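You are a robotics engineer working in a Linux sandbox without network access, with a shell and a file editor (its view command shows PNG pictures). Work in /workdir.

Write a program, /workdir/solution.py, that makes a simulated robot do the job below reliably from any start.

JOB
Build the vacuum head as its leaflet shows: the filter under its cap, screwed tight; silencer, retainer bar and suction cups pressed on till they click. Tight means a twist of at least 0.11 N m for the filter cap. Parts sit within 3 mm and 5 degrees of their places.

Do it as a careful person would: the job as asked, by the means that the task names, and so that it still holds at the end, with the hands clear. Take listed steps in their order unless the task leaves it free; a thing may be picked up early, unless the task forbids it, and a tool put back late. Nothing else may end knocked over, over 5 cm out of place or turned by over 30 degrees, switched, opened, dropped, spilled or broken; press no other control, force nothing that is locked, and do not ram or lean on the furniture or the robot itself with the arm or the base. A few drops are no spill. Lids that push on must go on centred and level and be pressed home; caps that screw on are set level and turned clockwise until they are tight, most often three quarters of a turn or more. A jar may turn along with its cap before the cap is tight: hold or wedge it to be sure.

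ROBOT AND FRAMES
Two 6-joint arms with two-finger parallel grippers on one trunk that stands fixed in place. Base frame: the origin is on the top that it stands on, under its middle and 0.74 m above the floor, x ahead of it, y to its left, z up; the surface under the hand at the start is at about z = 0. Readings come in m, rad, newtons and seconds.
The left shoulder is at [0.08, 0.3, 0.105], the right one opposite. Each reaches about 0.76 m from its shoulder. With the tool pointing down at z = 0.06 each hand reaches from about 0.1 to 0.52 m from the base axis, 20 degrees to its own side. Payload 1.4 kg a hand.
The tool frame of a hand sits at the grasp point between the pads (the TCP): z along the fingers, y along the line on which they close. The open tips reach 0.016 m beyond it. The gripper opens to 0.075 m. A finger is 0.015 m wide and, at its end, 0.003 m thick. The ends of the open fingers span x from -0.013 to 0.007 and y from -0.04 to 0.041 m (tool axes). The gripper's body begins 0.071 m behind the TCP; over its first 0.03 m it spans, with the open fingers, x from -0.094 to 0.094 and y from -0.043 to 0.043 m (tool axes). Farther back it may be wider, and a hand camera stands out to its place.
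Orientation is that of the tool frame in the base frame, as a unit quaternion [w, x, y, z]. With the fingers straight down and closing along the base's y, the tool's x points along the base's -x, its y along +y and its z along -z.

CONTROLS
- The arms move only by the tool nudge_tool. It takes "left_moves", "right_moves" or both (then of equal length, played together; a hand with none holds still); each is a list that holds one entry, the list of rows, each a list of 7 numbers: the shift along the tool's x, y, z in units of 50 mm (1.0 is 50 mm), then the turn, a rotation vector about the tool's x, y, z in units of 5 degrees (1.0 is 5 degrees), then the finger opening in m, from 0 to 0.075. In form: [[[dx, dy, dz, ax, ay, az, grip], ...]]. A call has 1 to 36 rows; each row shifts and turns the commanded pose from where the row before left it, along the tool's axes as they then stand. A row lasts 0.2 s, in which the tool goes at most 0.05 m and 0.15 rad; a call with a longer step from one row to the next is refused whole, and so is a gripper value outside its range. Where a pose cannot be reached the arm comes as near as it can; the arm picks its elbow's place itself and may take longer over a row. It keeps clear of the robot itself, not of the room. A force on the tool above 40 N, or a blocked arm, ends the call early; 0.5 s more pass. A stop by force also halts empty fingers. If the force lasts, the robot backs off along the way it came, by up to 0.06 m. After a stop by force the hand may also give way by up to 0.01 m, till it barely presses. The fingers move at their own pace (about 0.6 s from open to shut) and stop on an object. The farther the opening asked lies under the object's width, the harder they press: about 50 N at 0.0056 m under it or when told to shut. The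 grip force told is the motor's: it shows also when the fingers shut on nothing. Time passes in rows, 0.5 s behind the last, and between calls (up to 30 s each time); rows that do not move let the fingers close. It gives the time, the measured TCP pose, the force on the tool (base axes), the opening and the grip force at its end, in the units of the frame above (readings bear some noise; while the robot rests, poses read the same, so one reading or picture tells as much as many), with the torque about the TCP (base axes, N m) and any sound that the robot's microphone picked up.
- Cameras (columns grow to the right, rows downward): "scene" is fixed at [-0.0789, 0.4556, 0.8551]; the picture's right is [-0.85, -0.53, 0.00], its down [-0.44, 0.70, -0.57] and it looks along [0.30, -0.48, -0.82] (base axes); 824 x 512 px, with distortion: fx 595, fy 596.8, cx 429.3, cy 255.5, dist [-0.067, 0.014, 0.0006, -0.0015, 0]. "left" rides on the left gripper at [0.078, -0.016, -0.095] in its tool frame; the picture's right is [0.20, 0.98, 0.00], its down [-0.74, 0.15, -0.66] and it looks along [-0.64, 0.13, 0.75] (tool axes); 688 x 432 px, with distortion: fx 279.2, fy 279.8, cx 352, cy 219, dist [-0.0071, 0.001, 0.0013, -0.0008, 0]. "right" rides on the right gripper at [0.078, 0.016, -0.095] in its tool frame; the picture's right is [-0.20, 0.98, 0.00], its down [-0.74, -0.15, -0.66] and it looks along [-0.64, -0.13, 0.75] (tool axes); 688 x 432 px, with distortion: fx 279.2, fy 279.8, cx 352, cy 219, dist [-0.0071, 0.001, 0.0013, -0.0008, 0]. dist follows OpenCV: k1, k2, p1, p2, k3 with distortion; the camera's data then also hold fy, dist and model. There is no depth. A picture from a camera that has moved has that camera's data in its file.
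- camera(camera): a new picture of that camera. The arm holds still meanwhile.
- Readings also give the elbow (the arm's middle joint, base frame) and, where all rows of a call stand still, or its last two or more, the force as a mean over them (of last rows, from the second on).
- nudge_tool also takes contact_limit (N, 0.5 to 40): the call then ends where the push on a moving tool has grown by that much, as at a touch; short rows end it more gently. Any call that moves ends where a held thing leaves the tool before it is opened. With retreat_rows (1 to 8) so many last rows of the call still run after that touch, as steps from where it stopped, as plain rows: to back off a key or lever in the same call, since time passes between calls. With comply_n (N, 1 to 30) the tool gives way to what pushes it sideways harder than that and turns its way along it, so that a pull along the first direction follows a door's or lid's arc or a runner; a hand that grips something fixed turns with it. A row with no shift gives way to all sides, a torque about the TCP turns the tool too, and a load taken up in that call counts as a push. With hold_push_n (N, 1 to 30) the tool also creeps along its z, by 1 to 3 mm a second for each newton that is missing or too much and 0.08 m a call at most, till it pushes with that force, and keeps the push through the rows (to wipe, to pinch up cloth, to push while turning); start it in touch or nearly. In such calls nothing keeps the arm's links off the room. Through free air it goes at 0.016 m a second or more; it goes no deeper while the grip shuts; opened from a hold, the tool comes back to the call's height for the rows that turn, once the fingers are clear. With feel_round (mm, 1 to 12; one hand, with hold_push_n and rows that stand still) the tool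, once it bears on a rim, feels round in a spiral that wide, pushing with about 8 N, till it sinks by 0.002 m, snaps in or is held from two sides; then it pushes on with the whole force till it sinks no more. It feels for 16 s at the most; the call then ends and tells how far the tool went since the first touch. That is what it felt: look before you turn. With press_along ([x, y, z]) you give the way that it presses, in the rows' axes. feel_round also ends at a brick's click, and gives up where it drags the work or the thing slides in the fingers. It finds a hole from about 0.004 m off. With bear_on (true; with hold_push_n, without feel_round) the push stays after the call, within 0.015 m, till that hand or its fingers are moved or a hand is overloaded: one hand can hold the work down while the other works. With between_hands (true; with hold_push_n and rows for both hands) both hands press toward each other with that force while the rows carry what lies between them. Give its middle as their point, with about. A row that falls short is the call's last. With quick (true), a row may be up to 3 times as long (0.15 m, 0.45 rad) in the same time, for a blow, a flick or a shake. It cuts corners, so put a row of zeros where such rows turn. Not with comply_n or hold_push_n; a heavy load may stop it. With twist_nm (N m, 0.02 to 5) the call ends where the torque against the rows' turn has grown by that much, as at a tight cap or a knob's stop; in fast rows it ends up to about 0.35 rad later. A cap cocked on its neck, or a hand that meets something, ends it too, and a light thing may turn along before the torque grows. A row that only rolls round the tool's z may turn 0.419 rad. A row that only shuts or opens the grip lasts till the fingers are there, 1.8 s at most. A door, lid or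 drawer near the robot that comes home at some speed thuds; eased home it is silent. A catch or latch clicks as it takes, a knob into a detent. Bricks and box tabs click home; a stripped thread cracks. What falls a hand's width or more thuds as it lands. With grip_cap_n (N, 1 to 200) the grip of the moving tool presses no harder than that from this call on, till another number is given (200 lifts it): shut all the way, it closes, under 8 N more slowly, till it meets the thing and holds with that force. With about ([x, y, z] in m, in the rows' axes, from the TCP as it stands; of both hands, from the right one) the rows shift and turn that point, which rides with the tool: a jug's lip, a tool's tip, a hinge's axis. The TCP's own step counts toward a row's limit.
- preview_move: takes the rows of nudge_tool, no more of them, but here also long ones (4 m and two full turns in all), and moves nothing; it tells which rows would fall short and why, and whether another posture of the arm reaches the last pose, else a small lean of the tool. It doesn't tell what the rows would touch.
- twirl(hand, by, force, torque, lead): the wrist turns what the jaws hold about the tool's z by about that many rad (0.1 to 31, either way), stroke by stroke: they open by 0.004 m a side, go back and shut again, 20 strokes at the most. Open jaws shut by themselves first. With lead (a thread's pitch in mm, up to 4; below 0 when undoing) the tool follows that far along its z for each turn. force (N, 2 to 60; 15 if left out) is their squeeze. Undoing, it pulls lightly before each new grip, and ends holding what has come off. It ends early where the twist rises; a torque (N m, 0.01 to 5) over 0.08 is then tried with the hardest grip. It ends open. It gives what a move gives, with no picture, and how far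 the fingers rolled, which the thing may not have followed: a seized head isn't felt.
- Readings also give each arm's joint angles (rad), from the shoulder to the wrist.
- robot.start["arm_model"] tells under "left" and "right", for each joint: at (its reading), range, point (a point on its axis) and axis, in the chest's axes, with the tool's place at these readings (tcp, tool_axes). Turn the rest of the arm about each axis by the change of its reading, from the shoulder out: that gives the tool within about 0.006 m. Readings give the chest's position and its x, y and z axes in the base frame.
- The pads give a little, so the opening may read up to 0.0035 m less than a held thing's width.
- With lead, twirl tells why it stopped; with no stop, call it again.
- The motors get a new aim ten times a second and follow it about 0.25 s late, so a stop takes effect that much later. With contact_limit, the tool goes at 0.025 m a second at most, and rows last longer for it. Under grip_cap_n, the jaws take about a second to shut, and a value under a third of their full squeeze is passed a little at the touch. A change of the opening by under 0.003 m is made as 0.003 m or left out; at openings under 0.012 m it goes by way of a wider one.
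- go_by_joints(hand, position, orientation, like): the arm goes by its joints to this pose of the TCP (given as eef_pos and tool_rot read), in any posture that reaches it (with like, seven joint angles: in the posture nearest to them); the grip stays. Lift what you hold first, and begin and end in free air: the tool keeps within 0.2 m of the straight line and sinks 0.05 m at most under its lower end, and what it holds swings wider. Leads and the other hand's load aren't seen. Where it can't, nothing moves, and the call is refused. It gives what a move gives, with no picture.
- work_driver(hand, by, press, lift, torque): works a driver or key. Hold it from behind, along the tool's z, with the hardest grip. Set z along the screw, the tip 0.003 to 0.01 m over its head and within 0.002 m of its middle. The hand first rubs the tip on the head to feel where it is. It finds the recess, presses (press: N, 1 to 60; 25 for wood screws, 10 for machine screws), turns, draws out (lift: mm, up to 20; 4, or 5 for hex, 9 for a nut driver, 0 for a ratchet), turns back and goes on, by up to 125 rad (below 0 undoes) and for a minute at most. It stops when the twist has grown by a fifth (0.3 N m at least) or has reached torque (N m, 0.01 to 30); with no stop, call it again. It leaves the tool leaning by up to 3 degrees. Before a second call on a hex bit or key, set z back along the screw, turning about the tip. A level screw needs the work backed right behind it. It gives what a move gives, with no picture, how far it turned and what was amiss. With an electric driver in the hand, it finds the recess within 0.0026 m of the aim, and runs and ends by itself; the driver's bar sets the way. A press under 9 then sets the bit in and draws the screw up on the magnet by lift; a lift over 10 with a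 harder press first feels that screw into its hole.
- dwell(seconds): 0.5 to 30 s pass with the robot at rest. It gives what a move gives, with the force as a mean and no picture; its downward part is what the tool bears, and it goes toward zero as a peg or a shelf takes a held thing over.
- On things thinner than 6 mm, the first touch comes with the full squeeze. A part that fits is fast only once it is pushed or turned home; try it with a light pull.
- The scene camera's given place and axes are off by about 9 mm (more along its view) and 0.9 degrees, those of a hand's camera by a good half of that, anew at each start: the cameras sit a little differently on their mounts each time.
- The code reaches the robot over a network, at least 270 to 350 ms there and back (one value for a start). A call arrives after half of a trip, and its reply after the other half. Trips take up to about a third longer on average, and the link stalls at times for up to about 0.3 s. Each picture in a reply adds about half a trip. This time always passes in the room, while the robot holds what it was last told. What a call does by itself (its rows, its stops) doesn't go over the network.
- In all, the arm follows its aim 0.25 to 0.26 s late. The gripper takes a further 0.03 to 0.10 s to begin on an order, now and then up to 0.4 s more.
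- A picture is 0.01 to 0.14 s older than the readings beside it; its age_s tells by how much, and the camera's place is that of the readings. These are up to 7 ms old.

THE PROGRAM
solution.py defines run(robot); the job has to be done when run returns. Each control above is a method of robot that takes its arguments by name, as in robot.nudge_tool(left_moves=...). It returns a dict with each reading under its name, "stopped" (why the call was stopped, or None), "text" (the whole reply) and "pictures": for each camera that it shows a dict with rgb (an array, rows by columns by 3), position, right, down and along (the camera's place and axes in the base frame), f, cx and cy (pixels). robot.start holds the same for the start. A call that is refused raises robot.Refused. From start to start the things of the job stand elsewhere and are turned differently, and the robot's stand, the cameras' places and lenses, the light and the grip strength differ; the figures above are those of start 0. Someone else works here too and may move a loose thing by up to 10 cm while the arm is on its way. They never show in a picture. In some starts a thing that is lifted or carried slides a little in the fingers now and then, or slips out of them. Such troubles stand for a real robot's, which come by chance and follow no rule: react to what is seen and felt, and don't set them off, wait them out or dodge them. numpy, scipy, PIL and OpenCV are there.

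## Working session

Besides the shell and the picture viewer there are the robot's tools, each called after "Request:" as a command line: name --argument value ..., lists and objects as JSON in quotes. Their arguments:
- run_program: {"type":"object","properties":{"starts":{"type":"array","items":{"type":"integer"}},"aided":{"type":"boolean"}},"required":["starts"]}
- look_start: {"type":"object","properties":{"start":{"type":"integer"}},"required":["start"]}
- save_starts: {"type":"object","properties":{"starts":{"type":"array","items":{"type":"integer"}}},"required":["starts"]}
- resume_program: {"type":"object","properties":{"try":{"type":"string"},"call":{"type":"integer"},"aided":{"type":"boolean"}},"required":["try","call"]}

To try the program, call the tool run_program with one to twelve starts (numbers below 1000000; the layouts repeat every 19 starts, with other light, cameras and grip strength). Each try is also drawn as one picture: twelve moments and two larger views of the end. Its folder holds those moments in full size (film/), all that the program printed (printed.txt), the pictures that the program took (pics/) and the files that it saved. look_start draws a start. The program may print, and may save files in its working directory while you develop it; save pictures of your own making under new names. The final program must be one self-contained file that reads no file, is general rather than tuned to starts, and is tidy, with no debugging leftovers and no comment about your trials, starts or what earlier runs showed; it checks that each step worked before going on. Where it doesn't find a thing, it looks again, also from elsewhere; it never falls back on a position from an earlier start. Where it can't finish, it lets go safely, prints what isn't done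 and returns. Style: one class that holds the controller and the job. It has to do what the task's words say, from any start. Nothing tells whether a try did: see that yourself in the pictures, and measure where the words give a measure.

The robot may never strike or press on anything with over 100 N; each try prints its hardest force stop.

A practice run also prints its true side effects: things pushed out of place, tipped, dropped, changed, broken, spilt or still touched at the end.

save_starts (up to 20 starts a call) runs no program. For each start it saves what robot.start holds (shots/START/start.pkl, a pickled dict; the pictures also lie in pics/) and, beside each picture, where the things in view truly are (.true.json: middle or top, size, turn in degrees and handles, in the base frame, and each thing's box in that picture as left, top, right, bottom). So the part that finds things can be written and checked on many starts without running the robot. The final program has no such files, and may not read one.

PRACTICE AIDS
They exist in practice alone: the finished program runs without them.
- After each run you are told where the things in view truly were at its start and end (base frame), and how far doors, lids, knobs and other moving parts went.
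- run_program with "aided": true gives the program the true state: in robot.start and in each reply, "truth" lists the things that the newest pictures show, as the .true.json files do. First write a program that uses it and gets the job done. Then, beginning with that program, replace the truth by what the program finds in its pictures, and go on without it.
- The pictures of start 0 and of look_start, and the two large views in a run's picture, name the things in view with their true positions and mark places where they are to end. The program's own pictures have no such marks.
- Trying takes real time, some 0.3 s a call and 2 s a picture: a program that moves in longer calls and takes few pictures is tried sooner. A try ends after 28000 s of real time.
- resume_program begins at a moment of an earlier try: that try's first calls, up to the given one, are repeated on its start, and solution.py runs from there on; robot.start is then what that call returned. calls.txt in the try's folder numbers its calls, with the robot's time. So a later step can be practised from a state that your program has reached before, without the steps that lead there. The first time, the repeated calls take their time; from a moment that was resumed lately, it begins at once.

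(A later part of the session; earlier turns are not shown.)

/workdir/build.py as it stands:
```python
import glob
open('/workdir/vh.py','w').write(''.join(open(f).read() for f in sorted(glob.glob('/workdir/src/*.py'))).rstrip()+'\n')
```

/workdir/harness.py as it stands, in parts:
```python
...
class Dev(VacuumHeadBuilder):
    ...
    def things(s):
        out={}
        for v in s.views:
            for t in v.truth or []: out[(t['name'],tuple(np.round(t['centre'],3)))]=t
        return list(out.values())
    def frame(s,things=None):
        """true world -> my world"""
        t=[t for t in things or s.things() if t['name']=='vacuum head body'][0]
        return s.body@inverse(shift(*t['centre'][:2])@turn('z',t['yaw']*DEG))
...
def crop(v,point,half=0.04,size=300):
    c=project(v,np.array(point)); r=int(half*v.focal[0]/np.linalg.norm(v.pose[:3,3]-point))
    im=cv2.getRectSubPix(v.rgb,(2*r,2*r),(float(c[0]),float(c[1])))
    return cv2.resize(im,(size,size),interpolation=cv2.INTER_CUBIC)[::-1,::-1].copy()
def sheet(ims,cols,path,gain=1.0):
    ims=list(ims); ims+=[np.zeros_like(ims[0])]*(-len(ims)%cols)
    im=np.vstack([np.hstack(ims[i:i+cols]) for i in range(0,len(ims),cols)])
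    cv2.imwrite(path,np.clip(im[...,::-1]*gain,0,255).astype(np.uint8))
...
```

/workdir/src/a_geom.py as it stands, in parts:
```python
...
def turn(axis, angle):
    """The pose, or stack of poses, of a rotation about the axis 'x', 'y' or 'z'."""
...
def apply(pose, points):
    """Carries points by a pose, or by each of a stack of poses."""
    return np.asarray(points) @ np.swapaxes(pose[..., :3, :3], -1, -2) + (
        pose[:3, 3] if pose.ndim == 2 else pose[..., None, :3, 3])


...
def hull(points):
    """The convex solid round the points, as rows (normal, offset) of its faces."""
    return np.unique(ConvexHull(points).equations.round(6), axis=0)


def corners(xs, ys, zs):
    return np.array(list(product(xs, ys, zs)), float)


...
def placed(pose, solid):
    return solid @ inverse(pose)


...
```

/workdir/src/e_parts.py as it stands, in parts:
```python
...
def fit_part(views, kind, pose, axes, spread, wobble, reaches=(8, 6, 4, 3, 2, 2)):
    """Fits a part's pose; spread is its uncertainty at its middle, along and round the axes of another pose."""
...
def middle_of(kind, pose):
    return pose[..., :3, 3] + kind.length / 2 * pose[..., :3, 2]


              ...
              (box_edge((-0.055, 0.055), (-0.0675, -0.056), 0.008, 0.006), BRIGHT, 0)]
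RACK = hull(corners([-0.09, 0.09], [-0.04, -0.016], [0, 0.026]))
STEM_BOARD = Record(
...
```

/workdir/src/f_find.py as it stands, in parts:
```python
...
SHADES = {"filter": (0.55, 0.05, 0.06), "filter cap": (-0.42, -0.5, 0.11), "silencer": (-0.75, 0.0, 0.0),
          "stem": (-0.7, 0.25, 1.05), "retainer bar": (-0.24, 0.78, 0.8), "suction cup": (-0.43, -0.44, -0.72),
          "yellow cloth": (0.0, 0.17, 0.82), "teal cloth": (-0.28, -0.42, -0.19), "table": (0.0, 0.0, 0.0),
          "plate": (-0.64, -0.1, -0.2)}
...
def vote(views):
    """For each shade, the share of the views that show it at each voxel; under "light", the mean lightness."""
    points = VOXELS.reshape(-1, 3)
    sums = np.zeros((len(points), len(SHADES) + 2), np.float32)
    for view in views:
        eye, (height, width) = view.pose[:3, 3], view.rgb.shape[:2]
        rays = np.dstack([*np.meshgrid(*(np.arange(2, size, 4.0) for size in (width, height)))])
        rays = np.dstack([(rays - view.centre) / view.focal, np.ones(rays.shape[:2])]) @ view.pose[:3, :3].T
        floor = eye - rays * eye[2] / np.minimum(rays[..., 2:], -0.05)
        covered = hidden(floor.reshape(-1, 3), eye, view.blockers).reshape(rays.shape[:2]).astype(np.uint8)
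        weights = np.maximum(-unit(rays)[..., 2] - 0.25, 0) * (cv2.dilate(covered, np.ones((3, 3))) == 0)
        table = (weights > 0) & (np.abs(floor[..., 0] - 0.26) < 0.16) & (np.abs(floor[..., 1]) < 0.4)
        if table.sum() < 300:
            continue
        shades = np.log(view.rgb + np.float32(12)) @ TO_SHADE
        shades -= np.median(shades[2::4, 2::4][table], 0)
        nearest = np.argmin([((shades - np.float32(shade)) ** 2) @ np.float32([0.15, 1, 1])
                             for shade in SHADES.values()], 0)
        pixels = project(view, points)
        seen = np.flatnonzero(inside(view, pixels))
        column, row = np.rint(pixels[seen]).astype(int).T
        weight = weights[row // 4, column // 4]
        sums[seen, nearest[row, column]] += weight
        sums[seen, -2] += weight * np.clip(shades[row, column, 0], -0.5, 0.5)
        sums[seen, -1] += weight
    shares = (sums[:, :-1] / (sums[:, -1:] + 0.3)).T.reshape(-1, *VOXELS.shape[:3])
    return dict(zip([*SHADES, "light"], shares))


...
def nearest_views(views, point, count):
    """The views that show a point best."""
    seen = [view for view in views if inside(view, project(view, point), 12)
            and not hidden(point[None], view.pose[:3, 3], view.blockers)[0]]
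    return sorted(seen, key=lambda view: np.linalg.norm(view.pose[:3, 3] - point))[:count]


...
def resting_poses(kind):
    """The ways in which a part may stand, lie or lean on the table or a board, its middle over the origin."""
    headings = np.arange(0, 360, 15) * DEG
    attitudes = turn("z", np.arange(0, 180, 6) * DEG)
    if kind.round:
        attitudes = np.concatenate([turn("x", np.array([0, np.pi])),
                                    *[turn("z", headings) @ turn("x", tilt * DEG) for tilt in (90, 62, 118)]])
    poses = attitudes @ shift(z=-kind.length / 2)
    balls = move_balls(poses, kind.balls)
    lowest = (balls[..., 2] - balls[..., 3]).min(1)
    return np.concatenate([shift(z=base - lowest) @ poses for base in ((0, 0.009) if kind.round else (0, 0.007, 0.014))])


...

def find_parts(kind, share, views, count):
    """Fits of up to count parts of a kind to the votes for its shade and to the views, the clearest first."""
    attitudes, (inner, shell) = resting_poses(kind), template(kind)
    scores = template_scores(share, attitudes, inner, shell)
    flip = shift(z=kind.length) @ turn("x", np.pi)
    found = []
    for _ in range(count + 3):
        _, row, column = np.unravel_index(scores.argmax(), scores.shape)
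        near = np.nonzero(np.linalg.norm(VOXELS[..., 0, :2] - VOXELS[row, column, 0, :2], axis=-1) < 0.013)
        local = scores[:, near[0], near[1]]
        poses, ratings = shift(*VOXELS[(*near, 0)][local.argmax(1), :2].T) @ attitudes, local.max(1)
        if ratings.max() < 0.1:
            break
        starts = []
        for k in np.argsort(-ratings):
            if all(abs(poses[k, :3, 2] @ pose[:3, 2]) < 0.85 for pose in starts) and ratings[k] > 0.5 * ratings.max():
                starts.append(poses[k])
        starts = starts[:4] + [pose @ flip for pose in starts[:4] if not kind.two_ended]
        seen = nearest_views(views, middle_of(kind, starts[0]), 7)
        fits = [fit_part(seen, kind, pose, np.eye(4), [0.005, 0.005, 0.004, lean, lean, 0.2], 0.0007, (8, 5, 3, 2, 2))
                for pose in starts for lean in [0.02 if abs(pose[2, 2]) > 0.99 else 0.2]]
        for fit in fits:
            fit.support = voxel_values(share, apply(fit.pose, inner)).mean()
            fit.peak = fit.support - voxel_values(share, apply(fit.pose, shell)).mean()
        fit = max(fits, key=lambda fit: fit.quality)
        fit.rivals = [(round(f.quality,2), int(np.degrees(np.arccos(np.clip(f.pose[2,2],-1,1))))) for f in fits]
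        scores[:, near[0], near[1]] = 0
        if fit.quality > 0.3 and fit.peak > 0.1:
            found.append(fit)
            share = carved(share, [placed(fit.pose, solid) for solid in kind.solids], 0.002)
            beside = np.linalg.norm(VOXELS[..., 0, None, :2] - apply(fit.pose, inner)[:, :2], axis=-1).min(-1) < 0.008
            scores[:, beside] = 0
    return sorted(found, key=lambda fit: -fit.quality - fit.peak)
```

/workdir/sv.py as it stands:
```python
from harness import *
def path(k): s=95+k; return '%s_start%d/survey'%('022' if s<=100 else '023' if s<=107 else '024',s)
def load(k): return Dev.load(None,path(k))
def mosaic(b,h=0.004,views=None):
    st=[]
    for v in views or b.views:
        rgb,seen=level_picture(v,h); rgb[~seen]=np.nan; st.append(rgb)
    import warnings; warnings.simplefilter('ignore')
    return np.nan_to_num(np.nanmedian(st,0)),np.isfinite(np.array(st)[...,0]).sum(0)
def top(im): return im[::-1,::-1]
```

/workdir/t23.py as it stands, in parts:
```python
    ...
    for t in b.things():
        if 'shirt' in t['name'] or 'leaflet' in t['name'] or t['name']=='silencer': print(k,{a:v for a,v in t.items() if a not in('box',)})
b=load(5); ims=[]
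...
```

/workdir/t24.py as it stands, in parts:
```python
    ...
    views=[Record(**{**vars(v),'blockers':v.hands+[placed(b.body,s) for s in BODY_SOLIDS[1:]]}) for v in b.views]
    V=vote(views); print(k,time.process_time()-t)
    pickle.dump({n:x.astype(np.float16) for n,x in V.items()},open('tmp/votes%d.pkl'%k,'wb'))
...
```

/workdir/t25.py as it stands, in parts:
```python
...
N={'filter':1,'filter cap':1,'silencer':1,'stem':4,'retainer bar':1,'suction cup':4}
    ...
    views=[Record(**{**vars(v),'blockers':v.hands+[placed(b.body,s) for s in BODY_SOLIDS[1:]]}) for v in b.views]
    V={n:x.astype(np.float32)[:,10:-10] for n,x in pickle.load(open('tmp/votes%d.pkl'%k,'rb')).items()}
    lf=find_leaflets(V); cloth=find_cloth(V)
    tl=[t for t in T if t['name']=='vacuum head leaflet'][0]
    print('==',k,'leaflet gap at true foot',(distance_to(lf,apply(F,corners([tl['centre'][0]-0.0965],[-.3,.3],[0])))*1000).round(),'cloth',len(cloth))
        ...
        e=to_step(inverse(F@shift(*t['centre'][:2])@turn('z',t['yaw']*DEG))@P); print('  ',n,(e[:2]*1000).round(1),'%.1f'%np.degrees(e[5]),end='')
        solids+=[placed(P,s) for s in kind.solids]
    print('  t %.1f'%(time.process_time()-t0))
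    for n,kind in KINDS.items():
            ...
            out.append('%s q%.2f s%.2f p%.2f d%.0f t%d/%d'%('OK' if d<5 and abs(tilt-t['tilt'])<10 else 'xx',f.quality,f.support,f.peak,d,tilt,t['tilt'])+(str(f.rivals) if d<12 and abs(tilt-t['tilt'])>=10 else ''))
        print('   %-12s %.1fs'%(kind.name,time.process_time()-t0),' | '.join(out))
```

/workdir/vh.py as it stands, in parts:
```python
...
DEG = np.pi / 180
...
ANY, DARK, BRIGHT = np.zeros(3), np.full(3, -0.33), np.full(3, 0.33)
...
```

```bash
cd /workdir; python3 - <<'E'
s=open('src/f_find.py').read()
s=s.replace('''        shades -= np.median(shades[2::4, 2::4][table], 0)
''','''        shades -= np.median(shades[2::4, 2::4][table], 0)
        around = cv2.medianBlur(np.uint8(np.clip(shades[2::4, 2::4, 0] * 100 + 128, 0, 255)), 25)
        light = np.clip(shades[..., 0], -0.5, 0.5)
        shades[..., 0] -= cv2.resize((around - np.float32(128)) / 100, (width, height)).clip(-0.3, 1)
''')
s=s.replace('''        nearest = np.argmin([((shades - np.float32(shade)) ** 2) @ np.float32([0.15, 1, 1])
                             for shade in SHADES.values()], 0)
''','''        view.shades = np.argmin([((shades - np.float32(shade)) ** 2) @ np.float32([0.15, 1, 1])
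                                 for shade in SHADES.values()], 0).astype(np.uint8)
''')
s=s.replace("sums[seen, nearest[row, column]]","sums[seen, view.shades[row, column]]").replace("np.clip(shades[row, column, 0], -0.5, 0.5)","light[row, column]")
s=s.replace('''        attitudes = np.concatenate([turn("x", np.array([0, np.pi])),
                                    *[turn("z", headings) @ turn("x", tilt * DEG) for tilt in (90, 62, 118)]])''','''        attitudes = np.concatenate([turn("z", headings if tilt % 180 else np.zeros(1)) @ turn("x", tilt * DEG)
                                    for tilt in (0, 60, 75, 90, 105, 120, 180) if tilt <= 90 or not kind.two_ended])''')
i=s.index("        starts = []\n        for k in np.argsort(-ratings)"); j=s.index("        for fit in fits:\n            fit.support")
s=s[:i]+'''        starts = []
        for k in np.argsort(-ratings - (np.abs(poses[:, 2, 2]) > 0.99)):
            if all(abs(poses[k, :3, 2] @ pose[:3, 2]) < 0.85 for pose in starts):
                starts.append(poses[k])
        starts = starts[:4] + [pose @ flip for pose in starts[:4] if not kind.two_ended]
        seen = nearest_views(views, middle_of(kind, starts[0]), 7)
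        painted = [painted_view(view, kind) for view in seen]
        fits = []
        for pose in starts:
            lean = 0.02 if abs(pose[2, 2]) > 0.99 else 0.2
            spread = [0.005, 0.005, 0.004, lean, lean, 0.2]
            rough = fit_part(painted, kind, pose, np.eye(4), spread, 0.0007, (10, 6, 4))
            fits.append(fit_part(seen, kind, rough.pose, np.eye(4), spread, 0.0007, (4, 3, 2)))
'''+s[j:]
s=s.replace('''def find_parts(''','''def painted_view(view, kind):
    """The view with the pixels of the kind's shade in a colour that fits its look, and all others grey."""
    colour = np.uint8(128 + 120 * (kind.look if kind.look.any() else BRIGHT))
    rgb = np.where((view.shades == list(SHADES).index(kind.name))[..., None], colour, np.uint8(128))
    return Record(**{**vars(view), "rgb": cv2.GaussianBlur(rgb, (0, 0), 1.2)})


def find_parts(''')
open('src/f_find.py','w').write(s)
s=open('src/e_parts.py').read()
s=s.replace("RACK = hull(","LABEL = hull(corners([-0.055, 0.055], [-0.0675, -0.056], [0, 0.016]))\nRACK = hull(")
open('src/e_parts.py','w').write(s)
s=open('t25.py').read()
s=s.replace("V={n:x.astype(np.float32)[:,10:-10] for n,x in pickle.load(open('tmp/votes%d.pkl'%k,'rb')).items()}","V=vote(views)")
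s=s.replace("t['name']=='vacuum head leaflet'","'leaflet' in t['name']").replace("for s in kind.solids]\n    print","for s in kind.solids+[LABEL]]\n    print")
s=s.replace("        out=[]\n","        out=[]; fits=fits[:N[kind.name]+1]\n")
s=s.replace("print('   %-12s","if any(o[:2]=='xx' for o in out[:N[kind.name]]) or len(out)<N[kind.name] or kind.name in sys.argv[2:]: print('   %-12s")
open('t25.py','w').write(s)
E
python3 build.py; export OMP_NUM_THREADS=1 OPENBLAS_NUM_THREADS=1
time (python3 t25.py "range(0,10)" filter silencer > tmp/a.txt & python3 t25.py "range(10,19)" filter silencer > tmp/b.txt; wait); cat tmp/a.txt tmp/b.txt | cut -c1-300
```

```text
== 0 leaflet gap at true foot [3. 5.] cloth 3
   stem board [-1.7 -0.8] -0.1   cup board [ 0.1 -1.3] -0.1  t 4.9
   filter       1.8s xx q0.39 s0.82 p0.57 d352 t78/0 | xx q0.47 s0.82 p0.45 d343 t72/0
   silencer     2.7s OK q0.98 s0.90 p0.50 d0 t90/90 | xx q0.41 s0.81 p0.27 d294 t123/90
== 1 leaflet gap at true foot [8. 2.] cloth 2
   stem board [-0.1 -2.2] 0.4   cup board [1.1 1.1] 0.3  t 4.6
   stem         4.1s OK q0.89 s0.63 p0.49 d2 t95/96 | OK q0.92 s0.66 p0.46 d1 t0/0 | OK q0.69 s0.80 p0.68 d1 t0/0 | xx q0.47 s0.50 p0.34 d6 t109/90[(0.23, 179), (0.32, 86), (0.24, 96), (0.32, 85), (0.18, 1), (0.46, 83), (0.21, 82), (0.47, 109)] | xx q0.34 s0.26 p0.22 d66 t78/90
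   filter       1.7s xx q0.46 s0.63 p0.49 d608 t79/0 | xx q0.45 s0.61 p0.43 d352 t79/0
   silencer     2.5s OK q0.83 s0.80 p0.40 d1 t88/90 | xx q0.49 s0.86 p0.22 d378 t109/90
== 10 leaflet gap at true foot [5. 5.] cloth 2
   stem board [-0.3 -0.7] 0.4   cup board [1.  0.8] 0.3  t 4.9
   stem         4.1s OK q0.93 s0.69 p0.53 d1 t0/0 | OK q0.88 s0.72 p0.57 d1 t96/96 | OK q0.79 s0.59 p0.47 d1 t66/66 | xx q0.38 s0.53 p0.40 d15 t103/96
   filter       1.7s xx q0.46 s0.67 p0.53 d213 t89/0 | xx q0.43 s0.87 p0.48 d184 t57/0
   silencer     2.6s OK q0.68 s0.91 p0.32 d3 t89/90 | xx q0.49 s0.89 p0.17 d233 t62/90
== 11 leaflet gap at true foot [5. 5.] cloth 2
   stem board [-0.8 -1.5] -0.1   cup board [0.2 0.5] 0.1  t 4.9
   filter       1.7s xx q0.48 s0.68 p0.53 d287 t88/0 | xx q0.44 s0.82 p0.56 d408 t78/0
   silencer     2.5s OK q0.66 s0.72 p0.37 d1 t89/90 | xx q0.44 s0.65 p0.29 d259 t108/90
== 12 leaflet gap at true foot [3. 4.] cloth 2
   stem board [-1.8  0.6] -0.1   cup board [ 0.5 -1. ] -0.3  t 4.4
   stem         4.3s OK q0.73 s0.72 p0.64 d1 t0/0 | OK q0.90 s0.58 p0.42 d1 t95/96 | OK q0.65 s0.72 p0.64 d2 t0/0 | xx q0.41 s0.53 p0.42 d7 t120/58[(0.24, 177), (0.35, 65), (0.37, 134), (0.29, 105), (0.33, 2), (0.41, 120), (0.21, 50), (0.25, 96)] | xx q0.40 s0.17 p0.13 d93 t84/0
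   filter       1.8s xx q0.39 s0.74 p0.49 d301 t76/0 | xx q0.40 s0.64 p0.48 d317 t90/0
   silencer     2.7s OK q0.94 s0.93 p0.46 d1 t89/90 | xx q0.45 s0.90 p0.23 d593 t106/90
== 13 leaflet gap at true foot [4. 2.] cloth 2
   stem board [488.1 107.6] 9.0   cup board [-0.1 -0.1] 0.0  t 4.2
   filter       1.7s xx q0.45 s0.73 p0.53 d341 t79/0 | xx q0.49 s0.64 p0.45 d720 t78/0
   silencer     2.6s OK q0.90 s0.81 p0.36 d1 t89/90 | xx q0.50 s0.73 p0.27 d707 t92/90
== 14 leaflet gap at true foot [3. 5.] cloth 2
   stem board [-0.2 -0.2] -0.4   cup board [ 0.5 -1.2] -0.0  t 4.6
   filter       1.6s xx q0.44 s0.74 p0.52 d379 t78/0 | xx q0.39 s0.80 p0.39 d194 t87/0
   silencer     2.4s OK q0.95 s0.89 p0.38 d0 t88/90 | xx q0.46 s0.78 p0.15 d326 t64/90
== 15 leaflet gap at true foot [4. 4.] cloth 2
   stem board [480.1   0.1] 0.4   cup board [0.1 0. ] 0.4  t 4.2
   filter       1.8s xx q0.44 s0.77 p0.60 d230 t88/0 | xx q0.39 s0.83 p0.53 d479 t45/0
   silencer     2.2s OK q0.76 s0.90 p0.50 d4 t2/0 | xx q0.40 s0.79 p0.12 d234 t45/0
== 16 leaflet gap at true foot [5. 2.] cloth 2
   stem board [ 0.  -0.8] 0.1   cup board [ 1.1 -0.1] -0.0  t 4.5
   filter       1.7s xx q0.43 s0.73 p0.53 d333 t78/0 | xx q0.52 s0.58 p0.43 d725 t86/0
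   silencer     2.4s OK q0.94 s0.85 p0.58 d1 t88/90 | xx q0.50 s0.84 p0.23 d539 t109/90
== 17 leaflet gap at true foot [5. 4.] cloth 2
   stem board [-1.7  0.3] -0.1   cup board [0.7 0.2] 0.0  t 4.8
   filter       1.8s xx q0.44 s0.69 p0.54 d291 t88/0 | xx q0.51 s0.78 p0.43 d273 t89/0
   silencer     2.6s OK q0.90 s0.94 p0.41 d1 t90/90 | xx q0.46 s0.84 p0.18 d613 t109/90
== 18 leaflet gap at true foot [1. 3.] cloth 2
   stem board [-0.8  1.9] -180.0   cup board [ 0.5 -1.2] 0.1  t 4.0
   filter       1.6s OK q0.85 s0.77 p0.60 d1 t90/90 | xx q0.43 s0.80 p0.62 d264 t78/90
   silencer     2.6s OK q0.92 s0.79 p0.53 d1 t88/90 | xx q0.41 s0.85 p0.20 d149 t93/90
   retainer bar 0.5s Traceback (most recent call last):
  File "/workdir/t25.py", line 9, in <module>
    tl=[t for t in T if 'leaflet' in t['name']][0]
       ~~~~~~~~~~~~~~~~~~~~~~~~~~~~~~~~~~~~~~~~^^^
IndexError: list index out of range

real	2m51.432s
user	3m32.187s
sys	0m3.094s
```

```bash
cd /workdir; sed -i "s/tl=\[t for t in T if 'leaflet' in t\['name'\]\]\[0\]/tl=([t for t in T if 'leaflet' in t['name']]+[dict(centre=[0.6])])[0]/" t25.py; cat > t24.py <<'E'
from sv import *
import time
ims=[]
for k in eval(sys.argv[1]):
    b=load(k); t=time.process_time(); b.parts=[]
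    views=[Record(**{**vars(v),'blockers':v.hands+[placed(b.body,s) for s in BODY_SOLIDS[1:]]}) for v in b.views]
    V=vote(views)
    f=lambda *a:cv2.resize(top(np.dstack(a))*210,None,fx=2,fy=2,interpolation=cv2.INTER_NEAREST)
    mx=lambda n:V[n].max(2)
    L=V['light'][...,1:3].mean(2)+0.5
    Fi=V['filter']
    ims+=[f(L,L,L),f(mx('stem')+mx('retainer bar'),mx('filter cap')+mx('stem')*.7,mx('suction cup')),f(Fi[...,:4].max(2),Fi[...,4:11].max(2),Fi[...,11:].max(2))]
sheet(ims,3,'tmp/m.png',1.2)
E
export OMP_NUM_THREADS=1 OPENBLAS_NUM_THREADS=1; time python3 t24.py "[1,10,13,15,18]"
```

```text
real	0m17.805s
user	0m17.564s
sys	0m0.264s
```

View /workdir/tmp/m.png

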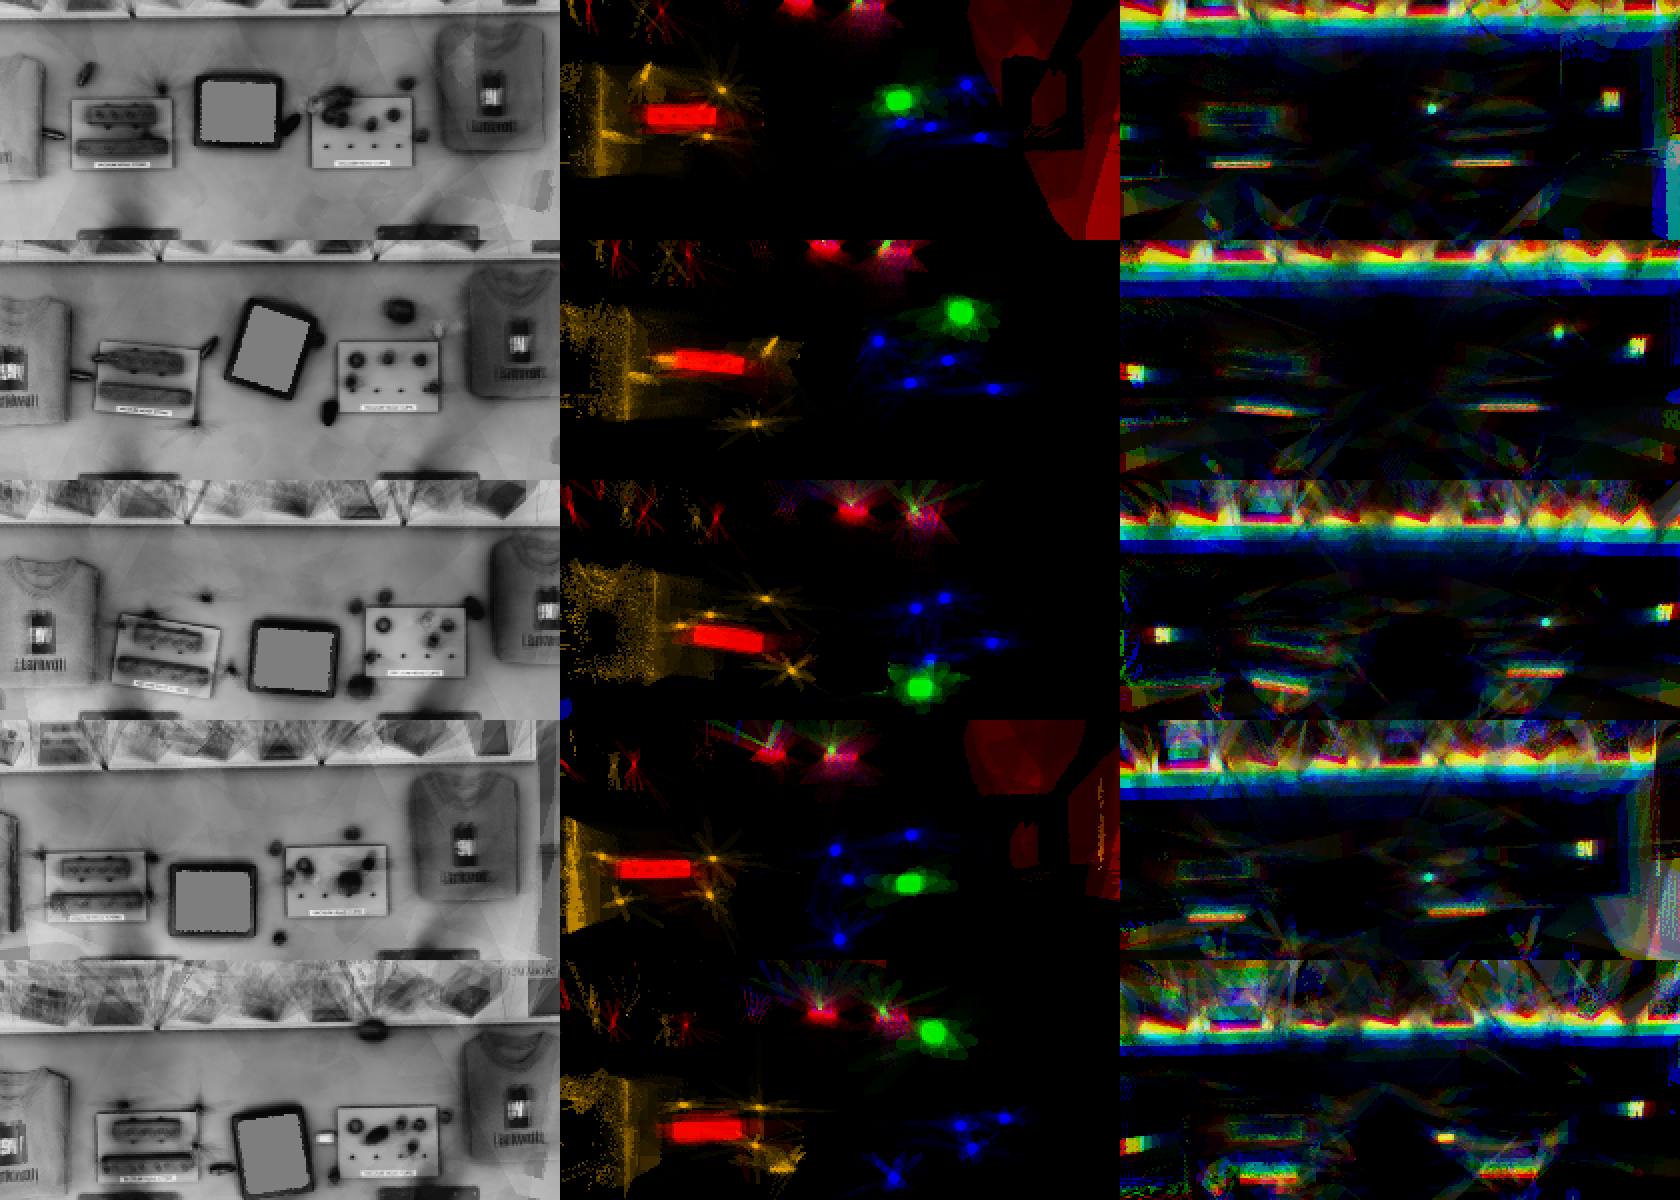

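```bash
cd /workdir; cat > t21.py <<'E'
from sv import *
ims=[]
for k in eval(sys.argv[2]):
    b=load(k); F=b.frame()
    for t in b.things():
        if t['name']==sys.argv[1] and (len(sys.argv)<4 or eval(sys.argv[3])):
            P=apply(F,np.array(t['centre']))
            vs=nearest_views(b.views,P,9)
            row=[crop(v,P,0.05,200) for v in vs]; row+=[row[0]*0]*(9-len(row))
            cv2.putText(row[0],'%d t%d'%(k,t['tilt']),(5,15),0,0.5,(255,0,0)); ims+=row
sheet(ims,9,'tmp/m.png',1.2)
E
python3 t21.py "cup stem" "[1,10,12,5]" "t['tilt']>0 and (t['tilt']<90 or .39<t['centre'][1])"
```

```text
(no output)
```

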